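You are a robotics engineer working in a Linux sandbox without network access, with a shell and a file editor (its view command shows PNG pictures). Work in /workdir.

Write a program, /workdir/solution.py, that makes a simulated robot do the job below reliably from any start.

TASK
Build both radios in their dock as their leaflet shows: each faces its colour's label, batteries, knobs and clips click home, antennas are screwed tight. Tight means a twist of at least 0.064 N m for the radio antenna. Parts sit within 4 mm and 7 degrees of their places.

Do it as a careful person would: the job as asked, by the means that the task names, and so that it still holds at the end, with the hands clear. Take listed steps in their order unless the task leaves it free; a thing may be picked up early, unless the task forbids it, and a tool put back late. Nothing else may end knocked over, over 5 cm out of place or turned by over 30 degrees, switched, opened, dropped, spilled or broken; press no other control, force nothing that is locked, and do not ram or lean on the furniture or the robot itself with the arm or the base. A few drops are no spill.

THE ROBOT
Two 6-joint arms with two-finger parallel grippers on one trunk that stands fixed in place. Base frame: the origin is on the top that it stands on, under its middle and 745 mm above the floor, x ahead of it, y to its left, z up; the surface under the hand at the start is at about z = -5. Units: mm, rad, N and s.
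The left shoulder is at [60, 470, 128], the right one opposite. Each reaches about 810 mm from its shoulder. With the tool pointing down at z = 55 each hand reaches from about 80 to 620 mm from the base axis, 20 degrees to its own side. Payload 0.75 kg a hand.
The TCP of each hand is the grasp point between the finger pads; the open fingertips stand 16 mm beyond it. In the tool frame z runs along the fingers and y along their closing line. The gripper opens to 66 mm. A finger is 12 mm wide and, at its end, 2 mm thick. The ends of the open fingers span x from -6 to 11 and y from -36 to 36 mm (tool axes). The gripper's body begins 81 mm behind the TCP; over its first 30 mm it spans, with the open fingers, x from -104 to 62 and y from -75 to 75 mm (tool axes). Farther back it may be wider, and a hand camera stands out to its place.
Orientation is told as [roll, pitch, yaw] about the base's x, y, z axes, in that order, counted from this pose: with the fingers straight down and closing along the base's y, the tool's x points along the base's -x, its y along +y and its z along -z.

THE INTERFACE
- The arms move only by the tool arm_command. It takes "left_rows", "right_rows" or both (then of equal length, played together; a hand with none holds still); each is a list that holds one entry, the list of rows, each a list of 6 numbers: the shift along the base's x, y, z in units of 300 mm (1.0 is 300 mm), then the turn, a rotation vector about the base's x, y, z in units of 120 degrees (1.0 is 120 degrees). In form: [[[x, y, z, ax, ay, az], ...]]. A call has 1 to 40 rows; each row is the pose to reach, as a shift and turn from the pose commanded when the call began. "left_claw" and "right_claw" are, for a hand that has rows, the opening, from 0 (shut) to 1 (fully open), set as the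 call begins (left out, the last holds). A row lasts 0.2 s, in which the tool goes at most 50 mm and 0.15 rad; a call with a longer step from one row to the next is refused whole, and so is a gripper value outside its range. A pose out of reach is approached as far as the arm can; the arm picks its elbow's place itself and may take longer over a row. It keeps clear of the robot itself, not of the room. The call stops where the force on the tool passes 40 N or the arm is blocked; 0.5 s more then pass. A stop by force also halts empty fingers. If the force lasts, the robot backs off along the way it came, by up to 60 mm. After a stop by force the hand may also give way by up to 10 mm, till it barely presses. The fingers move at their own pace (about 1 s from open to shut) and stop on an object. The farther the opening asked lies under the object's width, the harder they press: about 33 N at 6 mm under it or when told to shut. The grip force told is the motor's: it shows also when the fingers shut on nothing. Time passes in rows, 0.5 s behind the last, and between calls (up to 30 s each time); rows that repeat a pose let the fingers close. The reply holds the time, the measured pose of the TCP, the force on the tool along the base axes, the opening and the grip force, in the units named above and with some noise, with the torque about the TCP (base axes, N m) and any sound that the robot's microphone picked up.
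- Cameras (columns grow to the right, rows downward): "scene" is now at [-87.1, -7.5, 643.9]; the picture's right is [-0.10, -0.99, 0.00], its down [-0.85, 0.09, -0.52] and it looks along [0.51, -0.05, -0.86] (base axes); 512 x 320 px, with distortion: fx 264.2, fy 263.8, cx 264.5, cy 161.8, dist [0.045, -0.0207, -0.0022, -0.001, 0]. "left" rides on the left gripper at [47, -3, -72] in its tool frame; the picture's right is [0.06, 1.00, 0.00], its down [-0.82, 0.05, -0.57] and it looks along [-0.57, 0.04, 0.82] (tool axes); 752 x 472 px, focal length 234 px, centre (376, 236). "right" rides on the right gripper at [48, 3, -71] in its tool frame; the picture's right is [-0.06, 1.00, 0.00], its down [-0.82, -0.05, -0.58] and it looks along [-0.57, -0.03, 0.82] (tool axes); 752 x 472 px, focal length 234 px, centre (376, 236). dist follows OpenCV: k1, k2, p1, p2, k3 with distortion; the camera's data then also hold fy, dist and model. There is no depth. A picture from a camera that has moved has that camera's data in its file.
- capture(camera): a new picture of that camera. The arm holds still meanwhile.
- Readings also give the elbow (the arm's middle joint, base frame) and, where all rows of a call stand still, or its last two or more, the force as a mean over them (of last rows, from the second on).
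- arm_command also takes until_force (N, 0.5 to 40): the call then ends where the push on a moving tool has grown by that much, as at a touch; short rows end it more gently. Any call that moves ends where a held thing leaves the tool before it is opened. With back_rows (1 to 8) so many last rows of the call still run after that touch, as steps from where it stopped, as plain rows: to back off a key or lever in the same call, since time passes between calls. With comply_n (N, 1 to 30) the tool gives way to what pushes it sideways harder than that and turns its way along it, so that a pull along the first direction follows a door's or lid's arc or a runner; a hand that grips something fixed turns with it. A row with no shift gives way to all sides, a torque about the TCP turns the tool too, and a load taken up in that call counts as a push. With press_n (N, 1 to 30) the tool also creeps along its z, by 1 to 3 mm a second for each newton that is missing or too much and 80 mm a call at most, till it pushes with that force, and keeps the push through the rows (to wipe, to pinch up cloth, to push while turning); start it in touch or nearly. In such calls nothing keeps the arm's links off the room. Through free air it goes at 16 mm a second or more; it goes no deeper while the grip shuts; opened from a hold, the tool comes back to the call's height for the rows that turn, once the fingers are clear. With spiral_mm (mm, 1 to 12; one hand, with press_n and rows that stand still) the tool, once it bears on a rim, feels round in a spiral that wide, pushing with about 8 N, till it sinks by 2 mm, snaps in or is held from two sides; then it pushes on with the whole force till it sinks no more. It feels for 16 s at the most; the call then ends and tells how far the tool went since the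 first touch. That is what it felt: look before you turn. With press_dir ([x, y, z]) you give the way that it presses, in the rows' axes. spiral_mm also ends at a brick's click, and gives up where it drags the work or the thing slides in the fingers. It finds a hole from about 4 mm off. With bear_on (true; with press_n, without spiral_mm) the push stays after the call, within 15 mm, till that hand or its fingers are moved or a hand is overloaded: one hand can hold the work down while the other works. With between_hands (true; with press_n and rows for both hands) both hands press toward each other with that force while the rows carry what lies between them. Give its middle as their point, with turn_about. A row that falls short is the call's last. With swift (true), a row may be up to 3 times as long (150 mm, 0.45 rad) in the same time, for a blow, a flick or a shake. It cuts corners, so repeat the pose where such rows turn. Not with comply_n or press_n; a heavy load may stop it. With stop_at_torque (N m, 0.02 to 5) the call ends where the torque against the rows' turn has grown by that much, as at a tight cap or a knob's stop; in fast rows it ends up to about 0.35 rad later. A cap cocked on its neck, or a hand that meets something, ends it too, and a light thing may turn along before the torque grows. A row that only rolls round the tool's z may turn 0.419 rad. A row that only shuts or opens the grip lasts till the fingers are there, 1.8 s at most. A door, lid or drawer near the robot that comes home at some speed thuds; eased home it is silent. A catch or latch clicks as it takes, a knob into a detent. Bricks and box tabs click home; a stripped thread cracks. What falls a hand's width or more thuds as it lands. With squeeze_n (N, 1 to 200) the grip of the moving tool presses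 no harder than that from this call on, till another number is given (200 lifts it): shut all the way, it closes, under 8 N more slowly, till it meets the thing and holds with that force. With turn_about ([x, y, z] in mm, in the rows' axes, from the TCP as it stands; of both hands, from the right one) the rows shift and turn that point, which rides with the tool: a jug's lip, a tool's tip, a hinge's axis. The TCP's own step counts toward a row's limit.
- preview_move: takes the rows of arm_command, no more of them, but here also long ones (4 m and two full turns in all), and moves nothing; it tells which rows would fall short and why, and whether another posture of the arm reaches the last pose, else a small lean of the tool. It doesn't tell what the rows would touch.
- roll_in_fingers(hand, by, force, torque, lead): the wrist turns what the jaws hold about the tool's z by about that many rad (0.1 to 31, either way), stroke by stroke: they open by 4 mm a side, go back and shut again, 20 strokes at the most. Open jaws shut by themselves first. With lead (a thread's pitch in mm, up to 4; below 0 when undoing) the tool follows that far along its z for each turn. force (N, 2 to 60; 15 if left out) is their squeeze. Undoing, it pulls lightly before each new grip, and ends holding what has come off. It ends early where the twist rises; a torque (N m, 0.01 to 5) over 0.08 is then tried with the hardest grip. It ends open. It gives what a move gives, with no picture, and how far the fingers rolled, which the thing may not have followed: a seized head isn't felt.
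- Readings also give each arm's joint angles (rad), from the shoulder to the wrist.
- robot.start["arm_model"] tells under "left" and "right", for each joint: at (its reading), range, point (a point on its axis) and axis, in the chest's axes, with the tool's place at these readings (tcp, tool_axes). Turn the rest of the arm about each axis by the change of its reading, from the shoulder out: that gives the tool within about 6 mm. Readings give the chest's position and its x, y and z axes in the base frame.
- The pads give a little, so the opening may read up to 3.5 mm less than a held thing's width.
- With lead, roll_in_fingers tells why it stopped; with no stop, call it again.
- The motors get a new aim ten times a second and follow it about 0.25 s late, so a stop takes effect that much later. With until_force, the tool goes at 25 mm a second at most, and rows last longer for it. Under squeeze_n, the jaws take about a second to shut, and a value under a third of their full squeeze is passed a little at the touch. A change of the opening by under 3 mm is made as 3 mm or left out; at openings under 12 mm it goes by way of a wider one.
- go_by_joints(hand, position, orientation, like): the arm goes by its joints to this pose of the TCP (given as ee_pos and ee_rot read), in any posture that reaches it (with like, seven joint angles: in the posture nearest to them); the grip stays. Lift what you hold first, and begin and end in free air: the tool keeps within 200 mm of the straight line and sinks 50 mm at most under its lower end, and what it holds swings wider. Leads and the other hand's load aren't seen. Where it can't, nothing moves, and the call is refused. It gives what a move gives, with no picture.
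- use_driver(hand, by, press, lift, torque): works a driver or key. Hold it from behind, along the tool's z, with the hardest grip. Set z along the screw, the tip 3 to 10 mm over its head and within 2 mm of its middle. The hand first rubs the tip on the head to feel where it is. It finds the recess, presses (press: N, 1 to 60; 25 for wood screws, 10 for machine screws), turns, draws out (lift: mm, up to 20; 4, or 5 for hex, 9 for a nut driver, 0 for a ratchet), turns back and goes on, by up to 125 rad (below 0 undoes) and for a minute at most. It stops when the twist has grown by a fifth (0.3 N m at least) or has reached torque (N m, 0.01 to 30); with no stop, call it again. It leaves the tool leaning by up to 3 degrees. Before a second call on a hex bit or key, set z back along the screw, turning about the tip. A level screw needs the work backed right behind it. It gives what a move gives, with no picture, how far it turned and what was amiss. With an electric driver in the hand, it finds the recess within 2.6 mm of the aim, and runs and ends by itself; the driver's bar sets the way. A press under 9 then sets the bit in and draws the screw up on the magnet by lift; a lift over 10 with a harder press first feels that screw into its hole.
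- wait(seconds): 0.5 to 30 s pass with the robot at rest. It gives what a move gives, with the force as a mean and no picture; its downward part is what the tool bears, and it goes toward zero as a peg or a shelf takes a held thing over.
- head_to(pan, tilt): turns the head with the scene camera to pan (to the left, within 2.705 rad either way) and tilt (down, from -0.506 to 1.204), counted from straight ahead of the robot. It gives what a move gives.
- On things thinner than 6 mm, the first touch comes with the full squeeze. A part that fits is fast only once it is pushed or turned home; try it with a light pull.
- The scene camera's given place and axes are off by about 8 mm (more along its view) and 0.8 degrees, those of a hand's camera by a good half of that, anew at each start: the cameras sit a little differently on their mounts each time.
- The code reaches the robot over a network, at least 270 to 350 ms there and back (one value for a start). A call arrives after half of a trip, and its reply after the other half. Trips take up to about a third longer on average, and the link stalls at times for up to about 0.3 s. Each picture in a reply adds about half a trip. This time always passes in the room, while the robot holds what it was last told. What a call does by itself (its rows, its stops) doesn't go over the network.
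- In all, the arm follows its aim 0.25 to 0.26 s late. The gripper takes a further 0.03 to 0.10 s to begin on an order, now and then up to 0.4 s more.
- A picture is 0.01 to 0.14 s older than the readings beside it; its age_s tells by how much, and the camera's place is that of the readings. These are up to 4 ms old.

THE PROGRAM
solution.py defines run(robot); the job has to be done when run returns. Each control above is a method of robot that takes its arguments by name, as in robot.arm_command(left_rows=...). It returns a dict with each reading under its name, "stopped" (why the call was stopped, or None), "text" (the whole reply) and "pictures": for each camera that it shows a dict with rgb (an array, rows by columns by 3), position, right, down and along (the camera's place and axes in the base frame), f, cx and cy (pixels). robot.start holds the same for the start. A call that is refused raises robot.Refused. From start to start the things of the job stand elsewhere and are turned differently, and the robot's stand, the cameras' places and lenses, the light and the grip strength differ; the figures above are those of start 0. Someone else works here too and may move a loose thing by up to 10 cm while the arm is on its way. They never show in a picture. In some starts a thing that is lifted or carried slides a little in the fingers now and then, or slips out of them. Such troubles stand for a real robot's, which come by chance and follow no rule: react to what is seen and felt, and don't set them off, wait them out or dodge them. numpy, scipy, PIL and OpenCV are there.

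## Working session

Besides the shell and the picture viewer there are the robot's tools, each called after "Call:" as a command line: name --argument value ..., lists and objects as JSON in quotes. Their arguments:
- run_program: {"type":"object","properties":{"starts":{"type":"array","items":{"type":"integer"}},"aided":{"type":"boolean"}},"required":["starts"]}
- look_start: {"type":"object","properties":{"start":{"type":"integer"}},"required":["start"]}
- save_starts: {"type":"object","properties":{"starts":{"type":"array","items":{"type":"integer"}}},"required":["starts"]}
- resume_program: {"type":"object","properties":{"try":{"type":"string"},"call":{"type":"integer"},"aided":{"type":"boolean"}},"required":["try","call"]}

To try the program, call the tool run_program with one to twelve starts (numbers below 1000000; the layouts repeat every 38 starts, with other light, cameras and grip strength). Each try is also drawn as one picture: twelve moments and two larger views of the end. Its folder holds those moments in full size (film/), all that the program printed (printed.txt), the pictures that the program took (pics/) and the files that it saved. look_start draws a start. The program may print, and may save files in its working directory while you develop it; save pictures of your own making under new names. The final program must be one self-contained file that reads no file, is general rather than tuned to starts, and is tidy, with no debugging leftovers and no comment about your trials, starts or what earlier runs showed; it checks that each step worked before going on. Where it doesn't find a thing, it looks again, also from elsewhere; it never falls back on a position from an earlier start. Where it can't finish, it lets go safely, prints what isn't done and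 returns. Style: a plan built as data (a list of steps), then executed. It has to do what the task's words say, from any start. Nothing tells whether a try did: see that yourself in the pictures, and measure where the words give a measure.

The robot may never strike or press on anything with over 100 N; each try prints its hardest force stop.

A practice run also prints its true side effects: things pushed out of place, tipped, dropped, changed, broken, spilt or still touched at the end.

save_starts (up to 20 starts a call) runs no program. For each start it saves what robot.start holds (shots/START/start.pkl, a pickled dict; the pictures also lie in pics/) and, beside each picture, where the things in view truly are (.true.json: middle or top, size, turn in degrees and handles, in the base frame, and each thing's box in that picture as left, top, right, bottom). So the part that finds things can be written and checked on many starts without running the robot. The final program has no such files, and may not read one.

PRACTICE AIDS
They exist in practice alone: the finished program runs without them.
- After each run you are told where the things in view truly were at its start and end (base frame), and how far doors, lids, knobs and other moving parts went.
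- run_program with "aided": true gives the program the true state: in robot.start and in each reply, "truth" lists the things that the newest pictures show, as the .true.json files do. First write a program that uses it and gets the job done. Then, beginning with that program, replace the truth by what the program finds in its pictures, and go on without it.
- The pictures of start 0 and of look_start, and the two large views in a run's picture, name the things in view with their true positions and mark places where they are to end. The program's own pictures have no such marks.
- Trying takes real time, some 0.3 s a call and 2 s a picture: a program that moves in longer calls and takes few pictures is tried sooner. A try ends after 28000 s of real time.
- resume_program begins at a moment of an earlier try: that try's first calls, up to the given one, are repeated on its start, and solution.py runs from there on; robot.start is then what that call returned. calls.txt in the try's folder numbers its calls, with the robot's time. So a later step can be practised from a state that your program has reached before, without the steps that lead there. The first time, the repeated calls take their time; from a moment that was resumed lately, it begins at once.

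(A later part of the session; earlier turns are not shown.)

```bash
cd /workdir && cat src/g_*.py src/h_*.py
```

```text
# ---------------------------------------------------------------- what the robot knows

TABLE_AREA = (-560, -320, 0), (560, 290, 1)
HOLDERS = {ANTENNAS: [pose((s * 345, 70, 0)) for s in SIDES]}


def around(spot, reach):
    return (spot[0] - reach, spot[1] - reach, 0), (spot[0] + reach, spot[1] + reach, 1)


class Bench:
    """The arms, the things on the table and the pictures taken of them."""

    def __init__(self, robot, needed=()):
        self.robot, self.arms = robot, [Arm(robot, side) for side in SIDES]
        self.leaflets = [Thing(LEAFLET, pose((side * 270, 250, TABLE_Z))) for side in SIDES]
        self.scenery, self.parts, self.views = FIXTURES + self.leaflets, [], []
        self.radios, self.needed, self.lost_at = {}, list(needed), None
        self.overview, self.barred = None, []  # the head's view; tool poses that could not be reached
        self.misled = False  # whether the last close look did not show the part; the next one is judged more mildly

    def other(self, arm):
        return self.arms[arm.side < 0]

    def things(self, *apart):
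        return [thing for thing in self.scenery + self.parts if thing not in apart]

    def obstacles(self, arm, *apart):
        return self.things(arm.load, *apart) + arm_as_things(self.other(arm))

    def seat(self, step):
        return self.radios.get(step.side, DOCK).pose @ pose(step.seat)

    def forget(self, part):
        self.parts.remove(part)
        self.lost_at, self.views = part.middle, []

    def confirm(self, part, view):
        """Brings a part's pose up to date by a new view; a part that is not there any more is forgotten."""
        part.views = part.views[:4] + [view]
        self.refit(part, part.views, pose(part.middle), doubt((2, 2, .3), (.7, .7, 4)))
        (contrast, amount), share = clearness(part, [view], self.things()), self.share(part, [view])
        debug_view(self, view, part, share)  # DEBUG
        trace("  confirm", float(contrast / (amount + .01)), float(amount), float(hole_on_top(part)) if part.kind in KNOBS else "")  # DEBUG
        if part.kind in KNOBS and hole_on_top(part) > .05:
            part.flip(X).doubtful = share < .4
            raise Setback("the %s lies the other way round" % part.kind.name)
        self.misled = amount > 8 and (share < (.4 if self.misled else .6)
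                                      or contrast < (.55 if part.kind is GREY_KNOBS else .35) * amount)
        if self.misled:
            self.forget(part)
            raise Setback("the %s is not where it was" % part.kind.name)

    def is_free(self, part, frame):
        points = carry(frame, part.shape.points)
        return all(other.distance(points).min() > 2 for other in self.parts if other is not part)

    def travel(self, arm, goal, gap=None):
        balls = hand_balls(max(arm.gap, gap or 0), arm.load and arm.load.shape, arm.grasp)
        way = find_way(arm, goal, balls, self.obstacles(arm))
        if way is None:
            raise Setback("no free way for the %s arm" % arm.name)
        arm.follow(arm.paced(way), gap, dwell=2)

    def withdraw(self, arm):
        if np.abs(arm.joints - arm.rest).max() > .1:
            self.travel(arm, arm.rest)

    def reach(self, arm, tool, gap=None):
        self.withdraw(self.other(arm))
        self.barred.append(tool)
        self.travel(arm, np.clip(arm.model.joints(arm.eased(tool)), LOWEST - .05, HIGHEST + .05), gap)
        self.barred.pop()

    def find_bearings(self):
        for arm in self.arms:
            arm.follow(arm.paced([arm.rest]), OPEN)
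        for pan, tilt in ((0, 1), (.35, .9), (-.35, .9), (0, .7), (0, 1.2)):
            picture = self.robot.capture(camera="scene")["pictures"]["scene"]
            self.overview = View(picture, camera_pose(picture))
            base = find_dock(self.overview)
            if base is not None:
                break
            self.robot.head_to(pan=pan, tilt=tilt)
        else:
            raise Setback("the dock was not found")
        self.scenery.append(Thing(TRUNK, base))
        for arm in self.arms:
            arm.model = Calibration(base @ arm.shoulder, arm.mount)
            arm.base = Thing(ARM_BASE, arm.model.shoulder())
            self.scenery.append(arm.base)

    def look(self, arm):
        view = arm.capture()
        if arm.load:
            arm.load.pose = arm.tool @ inv(arm.grasp)
        view.share = locate_camera(view, arm.model.camera_doubt(arm.joints), self.parts)
        if view.share > .5:
            arm.model.add(arm.joints, view.pose, fixture_pull(view, self.parts, 2))
            arm.base.pose = arm.model.shoulder()
        self.views.append(view)
        return view

    def refit(self, part, views, pivot, spread, reach=12):
        """Lays a part on the views' edges, so many pixels off at most; its spread is about the pivot pose.

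        Returns the share of its outline that fits.
        """
        before, things = part.pose, self.things()
        attached, axes = inv(pivot) @ before, np.kron(np.eye(2), pivot[:3, :3])
        spread, outlines = axes @ spread @ axes.T, [view.outline(part, things) for view in views]
        ballots = [view.ballot(outline, pivot[:3, 3], reach) for view, outline in zip(views, outlines) if len(outline[0])]

        def merit(frames, slack):
            steps = change(pivot, frames)
            return sum(count(steps, slack) for count in ballots) - .5 * (steps @ np.linalg.inv(spread) * steps).sum(1)

        def pull(frame, reach):
            part.pose = frame @ attached
            return sum(view.pull(view.outline(part, things), frame[:3, 3], reach) for view in views)

        start = hunt(pivot, 2 * spread, merit, (4, 3, 3, 2, 2))
        part.pose = settle(start, pull, (4, 3, 2, 2), spread, pivot) @ attached
        if part.kind.round:
            part.pose = pose(part.pose[:3, 3], rot(swing(before[:3, 2], part.pose[:3, 2])) @ before[:3, :3])
        return self.share(part, views)

    def share(self, part, views):
        return share_of(sum(view.support(view.outline(part, self.things())) for view in views))

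    def identify(self, kind, middles, views):
        """The part that these rough poses of its middle lead to, and how clearly the views show it (0 to 1)."""
        things = self.things()
        guesses = sorted((sharpened(kind, middle, views[:5], things) for middle in middles), key=lambda guess: -guess[0])
        parts = [part for merit, part in guesses[:3] if merit > .1]
        if not parts:
            return 0, None
        if not kind.round:
            parts += [Part(kind, parts[0].pose, views).flip(axis) for axis in (X, Y, Z)]
        for part in parts:
            self.refit(part, views, pose(part.middle), doubt(2, 1.5 if kind in KNOBS else 5), 8)
        part = max(parts, key=lambda part: clearness(part, views, things) @ (1, -.4))
        contrast, amount = clearness(part, views, things)
        return contrast / (amount + part.shape.radius / 2), part

    def missing(self):
        wanted = Counter(self.needed)
        wanted.subtract(part.kind for part in self.loose())
        return [kind for kind, count in wanted.items() if count > 0]

    def loose(self):
        return [part for part in self.parts if part not in self.radios.values()]

    def has_room(self, part):
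        points = carry(part.pose, part.shape.points)
        return (points[:, 2].min() > TABLE_Z - 3.5
                and all(np.mean(thing.distance(points) < -2) < .2 for thing in self.things(part))
                and all(part.distance(other.middle) > 0 < other.distance(part.middle) for other in self.parts if other is not part))

    def find_by_ink(self, ink, area):
        """Guesses, each a score and a part, at the missing parts of this ink."""
        clues = [(view, evidence(view, ink, self.things())) for view in self.views]
        for patch in inked_patches(clues, area):
            def worth(clue):
                told = sample(clue[1], clue[0].project(patch + 15 * Z), True, 0) != 0
                return told.mean() / length(clue[0].eye - patch.mean(0)) ** 2

            near, guesses = sorted(clues, key=worth, reverse=True)[:8], [(0, None)]
            for kind in self.missing():
                if kind.ink == ink and 9 * len(patch) > kind.footprint / 3 and guesses[-1][0] < .7:
                    middles = [holder @ pose(kind.shape.middle) for holder in HOLDERS.get(kind, []) * 2
                               if length(patch - holder[:3, 3]).min() < 15]
                    guesses.append(self.identify(kind, middles + rough_poses(kind, patch, near, 10), [view for view, _ in near[:6]]))
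            yield max(guesses, key=lambda guess: guess[0])

    def find_grey(self, area):
        """Guesses at the grey knobs, which hardly differ from the ground."""
        turns = [rot(Z * heading * DEG) @ rot(X * 90 * DEG) for heading in range(0, 180, 20)] + [np.eye(3)]
        for spot in faint_spots(self.views, self.things(), area):
            near = [view for view in sorted(self.views, key=lambda view: length(view.eye - spot))
                    if view.shows(spot) and in_sight(view.eye, spot, self.things())][:6]
            middles = resting(GREY_KNOB, np.array(turns), spot) @ pose(GREY_KNOB.middle)
            if BOARD_RIM.distance(spot * (1, 1, 0)) < 15:
                middles = [*middles, *[pose(spot * (1, 1, 0) + Z, rot(Z * heading * DEG) @ rot(X * tilt * DEG))
                                       for tilt in (55, 90) for heading in range(0, 360 if tilt < 90 else 180, 30)]]
            yield self.identify(GREY_KNOBS, middles, near)

    def detect(self, area, least=.45):
        """Looks for the missing parts in the views at hand; clear finds are taken first, as they may hide others."""
        for ink, clear in ((YELLOW, .58), (BLUE, .58), (RED, .58), (DARK, .7), (GREY, .66)):
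            while any(kind.ink == ink for kind in self.missing()):
                known, guesses = len(self.parts), self.find_grey(area) if ink == GREY else self.find_by_ink(ink, area)
                for score, part in sorted(guesses, key=lambda guess: -guess[0]):
                    bar = least if len(self.parts) == known and ink != GREY else clear
                    if part:  # DEBUG
                        part.score = score, self.share(part, part.views)  # DEBUG
                        debug_guess(self, part, score > bar and part.kind in self.missing() and self.has_room(part))  # DEBUG
                    if score > bar and part.kind in self.missing() and self.has_room(part):
                        self.parts.append(part.flip(X) if part.kind in KNOBS and hole_on_top(part) > 0 else part)
                        part.doubtful = (ink == GREY or score < clear or self.share(part, part.views) < .84
                                         or (part.kind in KNOBS and hole_on_top(part) > -.2))
                if len(self.parts) == known:
                    break

    def viewpoints(self, arm, points, lowest):
        """Free postures from which the hand's camera looks down on the points, and how well each shows each point."""
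        low, high = points.min(0) - 120, points.max(0) + 120
        lean = rot(DICE.normal(size=(2000, 3)) * (.25, .25, 0))
        tools = pose(DICE.uniform((*low[:2], lowest), (*high[:2], 215), (2000, 3)),
                     lean @ rot(Z * DICE.uniform(-np.pi, np.pi, (2000, 1))) @ DOWN)
        joints = arm.model.joints(tools[lean[:, 2, 2] > .87])
        joints = np.vstack([joints[within_limits(joints)], arm.rest])
        room = arm_room(arm, joints, hand_balls(OPEN), self.obstacles(arm), 35)
        joints = joints[room >= room.max()]
        probe = View(self.robot.start["pictures"][arm.name], arm.mount)
        probe.blind = probe.cover(fingers_at(np.eye(4), OPEN), 25)
        probe.blind[:30] = probe.blind[:, :60] = probe.blind[:, -60:] = 1
        cameras = arm.model.camera(joints)
        nearness = np.minimum(1, (lowest + 90) / length(points - cameras[:, None, :3, 3]))
        return joints, probe.shows(carry(arm.mount @ inv(cameras), points)) * nearness ** 3

    def tour(self, arm, joints, worth, count):
        """Looks from those of the postures that together show the most."""
        seen, novelty, views = np.zeros(worth.shape[1]), np.ones(len(joints)), []
        self.withdraw(self.other(arm))
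        for _ in range(2 * count):
            best = np.argmax(novelty * (worth / (.5 + seen) ** 2).sum(1))
            novelty = np.minimum(novelty, length(joints - joints[best]))
            with suppress(Setback):
                self.travel(arm, joints[best], OPEN)
                views.append(self.look(arm))
                seen += worth[best]
            if len(views) == count:
                return views
        raise Setback("the %s arm finds no place to look from" % arm.name)

    def sweep(self, arm, area, count, lowest=190):
        return self.tour(arm, *self.viewpoints(arm, lattice(*area, 40).reshape(-1, 3), lowest), count)

    def inspect(self, part):
        """Looks at a doubtful part from close by and from several sides, and makes it out anew."""
        arm, spot, things = self.arms[int(part.middle[0] > 0)], part.middle, self.things(part)
        joints, worth = self.viewpoints(arm, spot[None], 85)
        best = np.argsort(-worth[:, 0])[:120]
        eyes = arm.model.camera(joints[best])[:, :3, 3]
        free = np.array([[in_sight(eye, spot, things)] for eye in eyes])
        facing = unit(eyes - spot) @ part.pose[:3, :3] * (.7, .7, 1.3)
        self.tour(arm, joints[best], worth[best] * free * np.maximum(np.c_[facing, -facing], 0) ** 2, 3)
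        self.parts.remove(part)
        known = len(self.parts)
        self.views += [view for view in part.views if view not in self.views]
        self.detect(around(spot, part.shape.radius + 15))
        for found in self.parts[known:]:
            found.doubtful = False

    def search_dock(self, step):
        """Looks for the step's part on the dock and in its seat, where only its outline tells it from what lies behind."""
        kind, shape = step.kind, step.kind.shape
        views = self.sweep(self.arms[step.side > 0], around((0, 0), 81), 6, 130)
        spots = lattice((-90, -40, 0), (91, 41, 1), 20).reshape(-1, 3)
        frames = [frame for turn, penalty in turns_of(kind, 30) if not penalty for frame in resting(shape, turn, spots)]
        frames = [frame for frame in frames if self.has_room(Part(kind, frame))]
        frames += [self.seat(step) @ pose(Z * height) for height in np.linspace(0, step.mouth, 9)]
        score, part = self.identify(kind, np.array(frames) @ pose(shape.middle), views)
        if part:  # DEBUG
            part.score = score, self.share(part, part.views)  # DEBUG
            trace("  on dock", len(frames), float(score))  # DEBUG
            debug_guess(self, part, score > .5 and self.has_room(part))  # DEBUG
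        if score > .5 and self.has_room(part):
            self.parts.append(part)

    def get(self, step):
        """A loose part for the step: one on the dock, else if possible one on its side. Looks for those that are lost."""
        searches = 0
        for _ in range(14):
            parts = [part for part in self.loose() if part.kind is step.kind]
            if self.lost_at is not None:
                spot, self.lost_at = self.lost_at, None
                self.sweep(self.arms[int(spot[0] > 0)], around(spot, 121), 5, 150)
                self.detect(around(spot, 230))
                if step.kind in self.missing() and DOCK.distance(spot * (1, 1, 0)) < 80:
                    self.search_dock(step)
            elif parts:
                part = max(parts, key=lambda part: (ground_under(part.middle) > 0, part.middle[0] * step.side))
                if not part.doubtful:
                    return part
                self.inspect(part)
            elif searches < 3:
                searches += 1
                self.views = []
                for arm in self.arms:
                    self.sweep(arm, around((arm.side * 260, -10), 261), 6 + 2 * searches, 170)
                self.detect(TABLE_AREA)
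        raise Setback("no %s was found" % step.kind.name)

    def see_fingers(self, arm, views):
        """Calibrates the camera's mount by the fingers, which stand out in the mean of the views."""
        view = View(self.robot.start["pictures"][arm.name], arm.model.mount())
        view.rgb, fingers = np.mean([v.rgb for v in views], 0).astype(np.uint8), fingers_at(np.eye(4), OPEN)

        def pull(mount, reach):
            view.pose = mount
            return view.pull(view.outlines(fingers), view.eye, reach) * np.r_[np.ones(6), -1]

        mount = settle(view.pose, pull, (14, 10, 7, 5, 3, 2, 2), arm.model.spread[12:, 12:] + doubt(.5, .2))
        arm.model.add_fingers(mount, pull(mount, 2))
        blind = view.cover(fingers, 4)
        for view in views:
            view.blind = blind

    def survey(self):
        for arm in self.arms:
            views = self.sweep(arm, around((0, 0), 61), 3) + self.sweep(arm, around((arm.side * 240, -10), 221), 7)
            self.see_fingers(arm, views)
        for leaflet in self.leaflets:
            place_leaflet(leaflet, [self.overview, *self.views])
        self.detect(TABLE_AREA)


# ---------------------------------------------------------------- choosing grasps

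STAND_OFF, LIFT = 50.0, 45.0
REGRASP_COST = 12.0
SPINS = spin(Z * np.arange(0, 360, 15)[:, None] * DEG)
SPOTS = [(x, y, 0) for x in range(-350, 351, 25) for y in range(-90, 111, 20)]
HOOKS = [pose((s * 325, -30, 7), rot(Z * turn)) @ pose(Y * 2) for s in SIDES for turn in (0, np.pi)]
SQUARE = np.eye(4)[None]
ASKEW = pose(PINCH, rot(np.array(list(itertools.product((0, -12, 12, -24, 24), [0], (0, -18, 18)))[1:]) * DEG)) @ pose(-PINCH)
# entry: where the tool goes first, in the part's frame; last: whether the end is the part's seat
Move = namedtuple("Move", "cost arm grip entry start end last")


def backed(tool, by):
    return tool @ pose(-Z * by)


def lifted(tool, by):
    return pose(Z * by) @ tool


def likenesses(kind, frame):
    """The poses in which a part fills the same room as in this one; the first has a round part's x level."""
    if not kind.round:
        return frame[None]
    axis = frame[:3, 2]
    across = unit(np.cross(Z if abs(axis[2]) < .98 else Y, axis))
    return pose(frame[:3, 3], np.stack([across, np.cross(axis, across), axis], 1)) @ SPINS


def parking_poses(bench, part, count):
    """Free places where a part can be put down for a new grasp; the same ones are tried each time."""
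    dice, shape, things = np.random.default_rng(count), part.shape, bench.things(part)
    between_arms = [(x, y, z) for x in range(-60, 61, 20) for y, z in ((-88, 0), (-165, TABLE_Z), (-200, TABLE_Z))]
    tilts = dice.choice(part.kind.rests[:1] * 2 + part.kind.rests, (8 * count, 1))
    turns = dice.choice(SPINS[:, :3, :3], 8 * count) @ rot(X * tilts * DEG)
    frames = resting(shape, turns, dice.choice(SPOTS + between_arms * 4, 8 * count))
    points = carry(frames, shape.points)
    on_board = BOARD.distance(points * (1, 1, 0) - 5 * Z)
    level = ((on_board < -3).all(1) | (on_board > 10).all(1)) & (ground_under(points) <= 0).all(1)
    frames = frames[level & (room_for(points + Z * 12, 0, things, 11) >= 11)][:count]
    hooks = [hook for hook in HOOKS if part.kind is CLIPS and bench.is_free(part, hook)]
    return np.array([*frames, *hooks])


def access_costs(bench, arm, tools, width, opening, part):
    """For each tool pose, how awkward it is to come open along the fingers and leave shut upward; inf if impossible."""
    costs = np.full(len(tools), np.inf)
    alive = np.flatnonzero(within_limits(arm.model.joints(tools))) if len(tools) else []
    if not len(alive):
        return costs
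    tools, things = tools[alive], bench.things(part)
    away = arm.eased(np.array([backed(tools, 20), backed(tools, STAND_OFF), lifted(tools, LIFT)]))
    joints = arm.model.joints(np.array([tools, *away]))
    room = np.where(within_limits(joints).all(0) & (np.abs(joints - joints[0]).max((0, 2)) < .8), 8.0, 0)
    for station, gap in ((0, opening), (0, width), (1, opening), (2, opening), (3, width)):
        free = room > 1
        if free.any():
            room[free] = np.minimum(room[free], arm_room(arm, joints[station, free], hand_balls(gap), things, 8))
    slack = np.maximum(np.minimum(joints - LOWEST, HIGHEST - joints).min((0, 2)), 0)
    awkward = 5 / np.maximum(room - .7, .1) + .15 / (slack + .08) + (1 + tools[:, 2, 2]) * 2 + 1 / joints[0, :, 2] ** 2
    for barred in bench.barred:
        awkward += 20 * np.exp(-length(change(barred, tools) / np.repeat([90, .3], 3)) ** 2)
    costs[alive] = np.where((room > 1) & (awkward < 33), awkward, np.inf)
    return costs


def hold_costs(bench, part, frames, lean=78, skew=SQUARE):
    """The cost of holding the part at each of these poses, with each arm, by each grip; the tool leans so far at most."""
    poses, widths, openings, own_costs = (np.array(column) for column in zip(*part.kind.grips))
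    tools = frames[:, None] @ poses @ skew
    usable = (-tools[..., 2, 2] > np.cos(lean * DEG)) & (np.abs(tools[..., 2, 1]) < (.3 if part.kind.round else .75))
    costs = np.full((len(frames), 2, len(poses)), np.inf)
    for (k, arm), (width, opening) in itertools.product(enumerate(bench.arms), set(zip(widths, openings))):
        chosen = usable & (widths == width) & (openings == opening)
        costs[:, k][chosen] = access_costs(bench, arm, tools[chosen], width, opening, part)
    return costs + own_costs + 4 * np.abs(tools[:, None, :, 2, 1])


def next_grasp(bench, part, goal, skews):
    """The first move of the best chain of grasps that ends with the part set straight down at the goal, or None."""
    starts, goals = likenesses(part.kind, part.pose), likenesses(part.kind, goal)
    taking = np.concatenate([hold_costs(bench, part, starts, skew=skew) + 20 * length(rotvec(skew[:3, :3])) for skew in skews])
    finishing = 3 * hold_costs(bench, part, goals, 8)
    if not np.isfinite(taking).any():
        return None
    for count in (0, 120, 600):
        ends, leaving = goals, finishing
        if count:
            stops = parking_poses(bench, part, count)
            ends, stopping = np.concatenate([goals, stops]), hold_costs(bench, part, stops)
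            for _ in range(4):
                onward = (stopping + leaving.min(0)).min((1, 2), keepdims=True)
                leaving = np.concatenate([finishing, stopping + onward + REGRASP_COST])
            leaving[len(goals):] += (length(stops[:, :3, 3] - part.middle) / 80)[:, None, None]
        totals = taking.min(0) + leaving.min(0)
        if np.isfinite(totals).any():
            a, g = np.unravel_index(totals.argmin(), totals.shape)
            (skew, start), end = divmod(taking[:, a, g].argmin(), len(starts)), leaving[:, a, g].argmin()
            grip, cost = part.kind.grips[g], taking[:, a, g].min()
            return Move(cost, bench.arms[a], grip, grip.pose @ skews[skew], starts[start], ends[end], end < len(goals))
    return None


def shoves(bench, part):
    """Moves by which the shut fingers can push a part that is hemmed in; the freer it comes, the less they cost."""
    things, points = bench.things(part), carry(part.pose, part.shape.points)
    centre, height = points.mean(0), points[:, 2].min() + 5
    for heading in range(0, 360, 20):
        ahead, aside, _ = rot(Z * heading * DEG).T
        behind = np.max((centre - points) @ ahead - 3 * np.maximum(np.abs((centre - points) @ aside) - 5, 0))
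        tips = centre * (1, 1, 0) + Z * height - (behind + DICE.uniform(4, 20, (700, 1))) * ahead + DICE.uniform(0, 4, (700, 1)) * Z
        turns = rot(DICE.normal(size=(700, 3)) * (.45, .45, 0)) @ rot(Z * DICE.uniform(-np.pi, np.pi, (700, 1))) @ DOWN
        tools = (pose(tips, turns) @ pose((-PAD_X, 0, -TIP_Z)))[turns[:, 2, 2] < -.5]
        starting = [access_costs(bench, arm, tools, 0, 0, None) for arm in bench.arms]
        for distance in (25, 50, 85) if np.isfinite(starting).any() else ():
            way = pose(np.linspace(0, distance, 9)[:, None] * ahead)
            room = room_for(carry(way, points + 6 * Z), 0, things, 4)
            if room.min() < min(room[0] - 1, 2):
                break
            gain = np.sort(hold_costs(bench, part, likenesses(part.kind, way[-1] @ part.pose)[:1]), None)[:12]
            cost = np.minimum(gain, 40).mean() + distance / 20 + 8 * (ground_under(carry(way[-1], centre)) < height - 10)
            for arm, costs in zip(bench.arms, starting):
                best = np.argsort(costs)[:30]
                totals = cost + costs[best] + sum(access_costs(bench, arm, pose(8 * ahead) @ way[k] @ tools[best], 0, 0, part) for k in (2, 5, 8)) / 2
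                entry = inv(part.pose) @ tools[best[totals.argmin()]]
                yield Move(totals.min(), arm, SHUT, entry, part.pose, way[-1] @ part.pose, False)


def next_move(bench, part, goal):
    """A square grasp if there is one; else one askew, which turns the part as the fingers shut, or a shove."""
    moves = [next_grasp(bench, part, goal, SQUARE)]
    if not moves[0] or moves[0].cost > 16:
        moves += [next_grasp(bench, part, goal, ASKEW), *shoves(bench, part)]
    moves = [move for move in moves if move and move.cost < np.inf]
    if not moves:
        raise Setback("there is no way to take the " + part.kind.name)
    return min(moves, key=lambda move: move.cost)
```

```bash
cd /workdir && cat src/i_*.py src/j_*.py; cat dev/x_aid.py dev/x1.py dev/x_drop.py dev/clean.sh dev/mk.sh dev/rs.sh
```

```text
# ---------------------------------------------------------------- handling parts

THREAD, TIGHT = 6 * np.pi, .09  # the turn of an antenna till it seats, and the twist to reach, in N m
PLAY_IN_DOCK = doubt((1, 1, .1), (.8, .6, 1.2))


def approach(bench, part, move):
    """Looks at a loose part from close by and brings the tool to it."""
    arm, part.pose = move.arm, move.start
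    bench.reach(arm, backed(part.pose @ move.entry, STAND_OFF), move.grip.opening)
    bench.confirm(part, bench.look(arm))
    tool = part.pose @ move.entry
    near = arm.eased(backed(tool, 20))
    arm.slide(near)
    arm.trim(near, PINCH, 1.2, 3)
    arm.slide(tool, 7)
    arm.trim(tool, PINCH, 1.2)
    if length(carry(arm.tool, PINCH) - carry(tool, PINCH)) > 5:
        bench.barred.append(tool)
        raise Setback("the fingers did not get to the " + part.kind.name)


def check_hold(arm, move):
    if not -4.5 < arm.gap - move.grip.width < 2:
        raise Setback("the part is not in the fingers")


def take(bench, part, move):
    arm, grip = move.arm, move.grip
    approach(bench, part, move)
    arm.grip(0, squeeze_n=200)
    off = change(pose(PINCH), inv(arm.tool) @ part.pose @ grip.pose @ pose(PINCH)) * (1, 0, 1, .5, 1, 0)
    bench.views = []
    arm.load, arm.grasp = part, grip.pose @ pose(PINCH) @ inv(moved(pose(PINCH), off))
    trace("  gripped", arm.gap, off * [1, 1, 1, 57, 57, 57])  # DEBUG
    check_hold(arm, move)
    arm.slide(lifted(arm.tool, 15), 8)
    arm.slide(arm.eased(lifted(arm.tool, LIFT - 15)))
    check_hold(arm, move)


def see_load(bench, arm, host=None):
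    """Measures how the load sits in the fingers and where its host stands. Returns what turns a true pose into a read one."""
    view, part = bench.look(arm), arm.load
    tool = view.pose @ inv(arm.model.mount())
    down, spread, fits = unit(-tool[2, :3] * (1, 0, 1)), doubt((.6, .3, .6), (1, 4, 1)), []
    spread[:3, :3] += 9 * np.outer(down, down)
    for turned, slid in itertools.product((0, -6, 6, -14, 14), (0, 3, 6, 9, 12, 16, -4)):
        part.pose = tool @ pose(PINCH + down * slid, rot(Y * turned * DEG)) @ pose(-PINCH) @ inv(arm.grasp)
        share = bench.refit(part, [view], tool @ pose(PINCH), spread, 8)
        off = change(tool @ pose(PINCH), part.pose @ arm.grasp @ pose(PINCH))
        fits.append((share - .006 * length(off[:3]) - (length(off[3:]) / (25 * DEG)) ** 2, share, part.pose))
        if share > .92 or (len(fits) > 6 and max(fit[1] for fit in fits) > .8):
            break
    _, share, part.pose = max(fits, key=lambda fit: fit[0])
    debug_view(bench, view, part, share, change(pose(PINCH), inv(tool) @ part.pose @ arm.grasp @ pose(PINCH)))  # DEBUG
    arm.grasp = inv(part.pose) @ tool
    if host:
        share = bench.refit(host, [view], host.pose, PLAY_IN_DOCK)
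        debug_view(bench, view, host, share)  # DEBUG
    return arm.tool @ inv(tool)


def hover(bench, arm, frame, height):
    bench.reach(arm, lifted(frame, height) @ pose(Y * 8 * (arm.load.kind in (BATTERIES, CLIPS))) @ arm.grasp)


def let_go(arm, gap, push=0):
    """Opens the fingers, while the hand bears down with no more than the push, and draws them off."""
    arm.follow([arm.joints] * 2, push=push)
    if arm.load:
        arm.load.pose, arm.load.views = arm.tool @ inv(arm.grasp), []
    arm.load, tool = None, arm.tool
    arm.grip(gap)
    near, far = arm.eased(backed(tool, 20)), arm.eased(backed(tool, STAND_OFF))
    arm.follow(arm.paced([*arm.line(near), *arm.line(far, near)], 12))


def park(bench, part, move):
    """Puts the part down where it can be taken in a better way."""
    arm = move.arm
    hover(bench, arm, move.end, 35)
    tool = see_load(bench, arm) @ move.end @ arm.grasp
    arm.slide(lifted(tool, 10), 8)
    arm.trim(lifted(tool, 10), PINCH, 1.2, 3)
    for push in (2, 4, 6):
        if arm.tool[2, 3] > tool[2, 3] + 1.2:
            arm.slide(tool, 4, push=push)
    trace("  parked", change(tool, arm.tool) * [1, 1, 1, 57, 57, 57], arm.force)  # DEBUG
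    let_go(arm, move.grip.opening)
    part.pose = move.end


def shove(bench, part, move):
    """Pushes the part along the ground with the shut fingers."""
    arm, shift = move.arm, move.end[:3, 3] - move.start[:3, 3]
    approach(bench, part, move)
    arm.slide(pose(shift + 8 * unit(shift)) @ part.pose @ move.entry, 6, push=0)
    trace("  shoved", shift, change(part.pose @ move.entry, arm.tool)[:3], arm.force)  # DEBUG
    part.pose, part.views, part.doubtful, bench.views = pose(shift) @ part.pose, [], True, []
    let_go(arm, 0)


def free_hand(bench, part, move):
    """After a setback: puts a part that is still held back where it was, and draws the fingers off."""
    arm = move.arm
    if arm.load:
        with suppress(Setback):
            check_hold(arm, move)
            arm.slide(arm.eased(lifted(arm.tool, 30)), 8)
            park(bench, part, move._replace(end=move.start))
            part.doubtful = True
    if arm.load:
        part.pose = arm.tool @ inv(arm.grasp)
        bench.forget(part)
        if arm.gap > 3:
            way = lifted(arm.tool, -np.arange(0, 400, 2)[:, None])
            room = hand_room(way, hand_balls(arm.gap, part.shape, arm.grasp), bench.things())
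            arm.slide(way[np.argmax(room < 1)], push=0)
    if arm.load or hand_room(arm.tool[None], hand_balls(arm.gap), bench.things())[0] < 10:
        let_go(arm, max(move.grip.opening, arm.gap + 6))


def sinks(arm, move, tool, enough):
    """Lowers the tool from this pose by degrees; returns whether it sank far enough before it met something."""
    for depth in np.arange(7, enough + 8, 2.5):
        arm.slide(lifted(tool, -depth), 4, push=0)
        check_hold(arm, move)
        sunk = tool[2, 3] - arm.tool[2, 3]
        trace("  entered", carry(arm.tool, PINCH) - carry(tool, PINCH), arm.force)  # DEBUG
        if sunk > enough or arm.snaps or depth - sunk > 5.5:
            break
    return sunk > enough or arm.snaps > 0


def insert(bench, part, move, step):
    """Lowers the part through the mouth of its seat, feeling around for it. Returns the tool's pose for the part at home."""
    arm, host = move.arm, bench.radios.get(step.side)
    arm.snaps, arm.pops, turn = 0, 0, inv(bench.seat(step)) @ move.end
    hover(bench, arm, move.end, step.mouth + 25)
    home = see_load(bench, arm, host) @ bench.seat(step) @ turn @ arm.grasp
    for attempt in range(18):
        aside = pose(rot(Z * 2.4 * attempt) @ X * .65 * max(attempt - 1, 0) ** .5 + Y * step.back)
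        arm.slide(aside @ lifted(home, step.mouth + 6), 8)
        if attempt % 3 == 0:
            home = see_load(bench, arm, host) @ bench.seat(step) @ turn @ arm.grasp
        arm.trim(aside @ lifted(home, step.mouth + 5), PINCH if part.kind is CLIPS else inv(arm.grasp)[:3, 3], .9, 3)
        if sinks(arm, move, aside @ lifted(home, step.mouth), np.clip(step.mouth / 3, 3, 5.5)):
            arm.slide(pose(-Y * step.back) @ home, 7, push=3)
            trace("  lowered", change(home, arm.tool) * [1, 1, 1, 57, 57, 57], arm.force)  # DEBUG
            return pose(-Y * step.back) @ home
    raise Setback("the %s does not go into its place" % part.kind.name)


def set_down(bench, move, step, home):
    arm = move.arm
    for force in (6, 12):
        if arm.tool[2, 3] > home[2, 3] + 2.5:
            arm.slide(home, 4, push=force)
    if arm.tool[2, 3] > home[2, 3] + 9:
        raise Setback("the %s sticks on the dock's rim" % step.kind.name)
    let_go(arm, move.grip.opening)


def clicks(arm, tool, bias, count=1):
    """Presses down at this pose, harder and harder and against any drift, till so many clicks are heard."""
    aside = bias
    for force in (12, 20, 28, 30, 32, 34):
        if arm.clicks < count:
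            arm.follow([arm.model.joints(pose(aside) @ tool)] * 4, push=force)
            aside = np.clip(aside + (carry(tool, PINCH) - carry(arm.tool, PINCH)) * (1, 1, 0), -7, 7)
            trace("  pressed", force, arm.clicks, change(tool, arm.tool) * [1, 1, 1, 57, 57, 57], arm.force)  # DEBUG
    return arm.clicks >= count


def press_on_top(bench, arm, step):
    """Presses a part that is in its seat with the shut fingertips."""
    view, host = bench.look(arm), bench.radios[step.side]
    bench.refit(host, [view], host.pose, PLAY_IN_DOCK)
    top = carry(arm.model.camera(arm.joints) @ inv(view.pose) @ bench.seat(step), step.kind.shape.high * Z + 3 * step.back * Y)
    tools = arm.eased(pose(top, DOWN) @ SPINS @ pose((-PAD_X, 0, -TIP_Z)))
    tool = tools[access_costs(bench, arm, lifted(tools, 4), 0, 0, arm.load).argmin()]
    bench.reach(arm, lifted(tool, 35), 0)
    arm.trim(lifted(tool, 18), PINCH)
    arm.slide(tool, 4, push=3)
    clicks(arm, tool, -3 * step.back * Y, arm.clicks + 1)
    let_go(arm, 0)
    arm.grip(OPEN)


def click_home(bench, move, step, home):
    """Presses the part in; only a battery, which sits tight before it clicks, is let go without a click."""
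    clicks(move.arm, home, -2 * step.back * Y)
    if not move.arm.snaps and step.kind is not BATTERIES:
        raise Setback("the %s did not click home" % step.kind.name)
    let_go(move.arm, move.grip.opening, 5)


def screw_tight(bench, move, step, home):
    """Turns the antenna in, stroke by stroke; the light grip slips before the thread can come to harm."""
    arm, neck, rolled = move.arm, bench.seat(step) @ pose(Z * 49), 0
    arm.follow([arm.joints] * 2, push=0)
    arm.load.pose, arm.load = bench.seat(step), None
    span = 2.75 if arm.joints[4] < 1.75 else 2.05
    while rolled < 2 * THREAD:
        arm.grip(28)
        arm.roll(-span - arm.joints[5], .35)
        upright = pose(neck[:3, 3], rot(swing(arm.tool[:3, 2], -neck[:3, 2])) @ arm.tool[:3, :3])
        view = bench.look(arm)
        arm.trim(arm.model.camera(arm.joints) @ inv(view.pose) @ upright, Z * 12, 1.1)
        arm.grip(0, squeeze_n=24)
        check_hold(arm, move)
        stopped = arm.roll(2 * span - .4, .25, stop_at_torque=TIGHT)
        rolled += max(arm.joints[5] + span, 2)
        trace("  stroke", rolled, "twist %.3f" % arm.twist, arm.force, arm.tool[:3, 3] - neck[:3, 3], arm.gap)  # DEBUG
        if stopped or arm.twist > TIGHT:
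            twists = []
            for angle in (.3, .1, .1):
                arm.roll(angle, .06)
                twists.append(arm.twist)
            trace("  twists", np.array(twists) * 100)  # DEBUG
            if np.median(twists) > TIGHT and rolled > .85 * THREAD:
                return let_go(arm, 40, 4)
    raise Setback("the antenna does not come tight")


# ---------------------------------------------------------------- the job

PATIENCE = 5  # setbacks in one step
# seat: in the radio's frame, or in the dock's for a body; mouth: how far above it the part begins to be guided
Step = namedtuple("Step", "kind side seat mouth back fasten")
PLAN = [Step(YELLOW_BODY, -1, (-50, 0, POCKET_Z), 22, 0, set_down),
        Step(BLUE_BODY, 1, (50, 0, POCKET_Z), 22, 0, set_down),
        *[Step(BATTERIES, side, (0, 10, 26), 59, 1, click_home) for side in SIDES],
        *[Step(GREY_KNOBS, side, (0, -9, 110), 8, 0, click_home) for side in SIDES],
        *[Step(RED_KNOBS, side, (19.3, -9, 110), 8, 0, click_home) for side in SIDES],
        *[Step(CLIPS, side, (0, 13, 49), 7, .5, click_home) for side in SIDES],
        *[Step(ANTENNAS, side, (-19.3, -9, 110), 9, 0, screw_tight) for side in SIDES]]


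def check_clicks(bench, arm, part, step):
    """Presses on the radio's parts, the newest first, while one has not clicked or has popped out again."""
    wanted = step.fasten is click_home
    bench.parts.remove(part)
    try:
        for other in PLAN[PLAN.index(step)::-1]:
            if other.side == step.side and other.fasten is click_home and arm.clicks < wanted:
                press_on_top(bench, arm, other)
    finally:
        bench.parts.append(part)
    if arm.clicks < wanted:
        raise Setback("the %s did not click home" % step.kind.name)


def check_seated(bench, arm, part, step):
    """Looks whether the part sits in its place, and counts it as built in."""
    view, host = bench.look(arm), bench.radios.get(step.side)
    if host:
        bench.refit(host, [view], host.pose, PLAY_IN_DOCK)
    part.pose = bench.seat(step)
    share = bench.refit(part, [view], part.pose, doubt(1, 1) if host else PLAY_IN_DOCK)
    debug_view(bench, view, part, share)  # DEBUG
    off = change(bench.seat(step), part.pose)
    if host:
        host.shape = host.shape.joined(part.shape, step.seat)
        bench.parts.remove(part)
    elif share > .5 and length(off[:3]) < 4 and length(off[3:]) < 6 * DEG:
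        bench.radios[step.side] = part
    else:
        raise Setback("the %s does not sit in the dock" % part.kind.name)
    bench.needed.remove(step.kind)


def advance(bench, step):
    """Moves the step's part once: into its place, or to where it can be taken better. Returns whether it is built in."""
    part = bench.get(step)
    move = next_move(bench, part, bench.seat(step))
    trace("==", step.kind.name, step.side, move.arm.name, float(move.cost), "last" if move.last else move.end[:3, 3], move.end[:3, 2], "lean", [round(np.arccos(-.99999 * (f @ move.entry)[2, 2]) / DEG) for f in (move.start, move.end)], move.grip[1:], "SHOVE" if move.grip is SHUT else "" if np.allclose(move.entry, move.grip.pose) else "SKEW %s" % (rotvec((inv(move.grip.pose) @ move.entry)[:3, :3]) / DEG).round())  # DEBUG
    try:
        if move.grip is SHUT:
            return shove(bench, part, move)
        take(bench, part, move)
        if move.last:
            step.fasten(bench, move, step, insert(bench, part, move, step))
            check_clicks(bench, move.arm, part, step)
            check_seated(bench, move.arm, part, step)
        else:
            park(bench, part, move)
    except Setback as setback:
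        trace("!", str(setback))  # DEBUG
        free_hand(bench, part, move)
        raise
    return move.last


def carry_out(bench, step):
    """Does one step, with new attempts after setbacks."""
    troubles = []
    for _ in range(24):
        try:
            if advance(bench, step):
                return
        except Setback as setback:
            troubles.append(str(setback))
            trace("!!", troubles[-1])  # DEBUG
            if len(troubles) == PATIENCE:
                break
    raise Setback(troubles[-1] if troubles else "the %s could not be turned the right way" % step.kind.name)


def run(robot):
    bench, to_do = Bench(robot, [step.kind for step in PLAN]), list(PLAN)
    try:
        bench.find_bearings()
        bench.survey()
        while to_do:
            carry_out(bench, to_do[0])
            to_do.pop(0)
        print("Both radios are built.")
    except Setback as setback:
        names = ["%s (%s radio)" % (step.kind.name, "yellow" if step.side < 0 else "blue") for step in to_do]
        print("Stopped: %s. Not done: %s." % (setback, ", ".join(names)))
    for arm in bench.arms:
        if arm.model:
            with suppress(Setback):
                bench.withdraw(arm)


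import pickle
np.set_printoptions(precision=1,suppress=True,linewidth=200)
class Rec:
    """Wraps the robot, logs calls."""
    def __init__(s,r): s._r=r;s.start=r.start;s.Refused=r.Refused;s.log=[('start',{},r.start)];s.f=open('log.pkls','wb');pickle.dump(s.log[0],s.f)
    def __getattr__(s,n):
        def f(**kw):
            o=getattr(s._r,n)(**kw);pickle.dump((n,kw,o),s.f);s.f.flush();s.log.append((n,kw,{k:v for k,v in o.items() if k!='pictures'}))
            x=[l for l in o.get('text','').split('\n') if l and not l.startswith(('left','right','chest','head','time_s','stops so far'))]
            if x and n!='capture':trace('  [%d %s]'%(len(s.log)-1,n),' | '.join(x)[:300])
            return o
        return f
def true_dock(T):
    A=sorted([t['centre'] for t in T if 'antenna' in t['name']],key=lambda c:-c[1]);A=np.array(A,float)
    R=rot(swing(X,unit((A[-1]-A[0])*(1,1,0))));return pose((A[0]+A[-1])/2-R@(0,70,42.5),R)
HALF={'body':59,'battery':39,'clip':34,'grey':11,'red':8.5,'antenna':42.5,'leaflet':132.5}
def true_pose(t,dock):
    h=[v for k,v in HALF.items() if k in t['name']]
    return inv(dock)@pose(t['centre'],rot(Z*t['yaw']*DEG)@rot(X*t['tilt']*DEG))@pose(-Z*(h[0] if h else 0))
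KN={'yellow radio body':YELLOW_BODY,'blue radio body':BLUE_BODY,'battery pack':BATTERIES,'belt clip':CLIPS,'grey channel knob':GREY_KNOBS,'red volume knob':RED_KNOBS,'radio antenna':ANTENNAS}
def use_truth(b):
    T=[]
    for n,kw,o in b.robot.log:
        for t in o.get('truth') or []:
            if not any(t['name']==u['name'] and length(np.subtract(t['centre'],u['centre']))<14 for u in T):T.append(t)
    b.D=true_dock(T)
    b.scenery[-2:]=[Thing(LEAFLET,true_pose(t,b.D)) for t in T if 'leaf' in t['name']]
    b.parts=[Part(KN[t['name']],true_pose(t,b.D)) for t in T if t['name'] in KN]
    for p in b.parts:p.views=[v for v in b.views if v.shows(p.middle[None])[0] and length(v.eye-p.middle)<400]
def tell(b,part):
    T=[t for t in b.robot.log[-1][2].get('truth') or [] if KN.get(t['name']) is part.kind]
    if T:
        t=min(T,key=lambda t:length(true_pose(t,b.D)[:3,3]-part.pose[:3,3]))
        trace('   truth',part.kind.name,true_pose(t,b.D)[:3,3],'tilt',t['tilt'],'rv',rotvec(true_pose(t,b.D)[:3,:3])/DEG,'| est',part.pose[:3,3],rotvec(part.pose[:3,:3])/DEG if not part.kind.round else part.pose[:3,2]/DEG)
import sys,types
_m=types.ModuleType('lib');_m.__dict__.update({k:v for k,v in globals().items() if not k.startswith('__')});sys.modules['lib']=_m
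for _v in list(_m.__dict__.values()):
    if isinstance(_v,type) and _v.__module__ in('<run_path>','__main__'):_v.__module__='lib'
def _named(robot):
    d={k:v for k,v in _m.__dict__.items() if isinstance(v,(Shape,Thing,Kind))};d.update({'STAND%d'%i:t for i,t in enumerate(STANDS)});d['robot']=robot;return d
def save(b,name):
    ids={id(v):k for k,v in _named(b.robot).items()}
    class P(pickle.Pickler):
        def persistent_id(s,o):return ids.get(id(o))
    with open(name,'wb') as f:P(f).dump((b,b.robot.start));pickle.dump(DICE.bit_generator.state,f)
    trace('saved',name,'at call',len(b.robot.log)-1)
def restore(robot,name):
    class U(pickle.Unpickler):
        def persistent_load(s,k):return _named(robot)[k]
    f=open(name,'rb');b,robot.start=U(f).load();DICE.bit_generator.state=pickle.load(f) if f.peek(1) else DICE.bit_generator.state;return b
def nearest_truth(b,o,kind,at):
    T=[t for t in o.get('truth') or [] if KN.get(t['name']) is kind]
    return min(T,key=lambda t:length(true_pose(t,b.D)[:3,3]-at)) if T and hasattr(b,'D') else None
def debug_view(b,v,part,share,step=None):
    n=len(b.robot.log)-1;t=nearest_truth(b,b.robot.log[-1][2],part.kind,part.pose[:3,3]);o=['  #%d'%n,part.kind.name,'%.2f'%share]
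    if step is not None:o+=['moved',step*[1,1,1,57,57,57]]
    if t:
        P=true_pose(t,b.D);m=part.kind.shape.middle*Z;o+=['true',carry(P,m)-part.pose[:3,:3]@m,'err',carry(part.pose,m)-carry(P,m),'tilt %d/%.0f'%(t['tilt'],np.arccos(part.pose[2,2]*.999999)/DEG)]
    trace(*o)
    z=2
    if getattr(debug_view,'n',0)!=n:debug_view.im=cv2.resize(v.rgb[:400,126:626,::-1],None,fx=z,fy=z,interpolation=cv2.INTER_CUBIC)
    debug_view.n=n;im=debug_view.im
    for p in (v.project(v.outline(part,b.things())[0])+.5-(126,0))*z-.5:cv2.circle(im,(int(p[0]*8),int(p[1]*8)),5,(0,255,0),-1,cv2.LINE_AA,3)
    cv2.imwrite('v%04d.jpg'%n,im)
def debug_truth(b,arm,step):
    t=nearest_truth(b,b.robot.capture(camera=arm.name),step.kind,b.seat(step)[:3,3])
    if t:trace('     true',true_pose(t,b.D)[:3,3],t['yaw'],t['tilt'])
def debug_guess(b,p,ok):
    if not hasattr(b,'D'):
        T=[t for n,kw,o in b.robot.log for t in o.get('truth') or []]
        if T:b.D=true_dock(T)
    o=['  found' if ok else '     rejected',p.kind.name,p.middle,'%.2f/%.2f'%p.score,'tilt %.0f'%(np.arccos(p.pose[2,2]*.99999)/DEG)]+(['hole %.2f'%hole_on_top(p)] if p.kind in KNOBS else [])
    T=[t for n,kw,r in b.robot.log[-60:] for t in r.get('truth') or [] if KN.get(t['name']) is p.kind]
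    if T:o+=['err %.1f'%min(length(carry(inv(b.D),t['centre'])-p.middle) for t in T)]
    if ok or p.score[0]>.6:trace(*o)
def _gs(v):return {k:x for k,x in v.__dict__.items() if k not in('tone','white')}|{'blurred':{}}
View.__getstate__=_gs
def steps(b,k0):
    import time
    for k,step in list(enumerate(PLAN))[k0:]:
        trace('cpu',time.process_time());save(b,'state%d.pkl'%k);
        try:carry_out(b,step)
        except Setback as r:print('FAILED',k,r);trace('FAILED',k,str(r));break
    else:trace('DONE')
    for a in b.arms:b.withdraw(a)
def run(robot):
    robot=Rec(robot)
    try:
        if RESUME:steps(restore(robot,'/workdir/runs/%s/state%d.pkl'%RESUME),RESUME[1])
        else:b=Bench(robot,[s.kind for s in PLAN]);b.find_bearings();b.survey();steps(b,0)
    finally:
        import resource,time;trace('peak MB',resource.getrusage(0).ru_maxrss//1024,'cpu',time.process_time())
RESUME=None

PATIENCE=12
_rng=np.random.default_rng();_insert=insert;_n=[0]
def insert(bench,part,move,step):
    if _rng.uniform()<.62:
        arm=move.arm;_f=arm.follow
        def f(path,gap=None,**k):
            T=arm.model.tool(path)[:,:3,3];d=length(T[:,:2]-T[-1,:2]);_f(path[:np.argmax(d<=_rng.uniform(0,80))+1])
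        arm.follow=f
        try:hover(bench,arm,move.end,step.mouth+25)
        finally:del arm.follow
        trace('!! DROP at',(arm.tool@inv(arm.grasp))[:3,3]);arm.grip(arm.gap+10);arm.grip(0)
        o=bench.robot.capture(camera='scene');t=nearest_truth(bench,o,part.kind,arm.tool[:3,3])
        if t:trace('!! lies',carry(inv(bench.D),t['centre']),t['tilt'])
        raise Setback('dropped')
    return _insert(bench,part,move,step)
_get=Bench.get
def get(b,step):
    if b.lost_at is not None:_n[0]+=1;save(b,'state%d%02d.pkl'%(_n[0],PLAN.index(step)))
    return _get(b,step)
Bench.get=get
def steps(b,k0):
    for k,step in list(enumerate(PLAN))[k0%100:6]:
        try:carry_out(b,step)
        except Setback as r:print('FAILED',k,r);trace('FAILED',k,str(r));break
    else:trace('DONE')
_adv=advance
class Stop(Exception):pass
def advance(b,step):
    try:return _adv(b,step)
    except Setback as s:
        if 'was found' in str(s):trace('FAILED',str(s));raise Stop
        raise
_run=run
def run(robot):
    with suppress(Stop):_run(robot)
#!/bin/sh
# builds the final solution.py without the debugging lines
cd /workdir; cat src/*.py | grep -v '# DEBUG$' | python -c "
import sys,re
s=sys.stdin.read()
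s=s.replace('''    except Setback as setback:
        free_hand''','''    except Setback:
        free_hand''')
s=re.sub(r'\n{4,}','\n\n\n',s)
open('solution.py','w').write(s)"
python -c "import ast;ast.parse(open('/workdir/solution.py').read())"; wc -l solution.py
#!/bin/sh
# usage: mk.sh [extra files]; builds dev/lib.py (library) and solution.py (library + extras)
cd /workdir; cat src/*.py > dev/lib.py; cat src/*.py "$@" > solution.py
#!/bin/sh
# rs.sh RUN K: builds a solution.py that resumes from that state
cd /workdir; echo "RESUME=('$1',$2)" > /tmp/x2.py; sh dev/mk.sh dev/x_aid.py dev/x1.py /tmp/x2.py $3; grep "state$2.pkl" runs/$1/trace.txt
```

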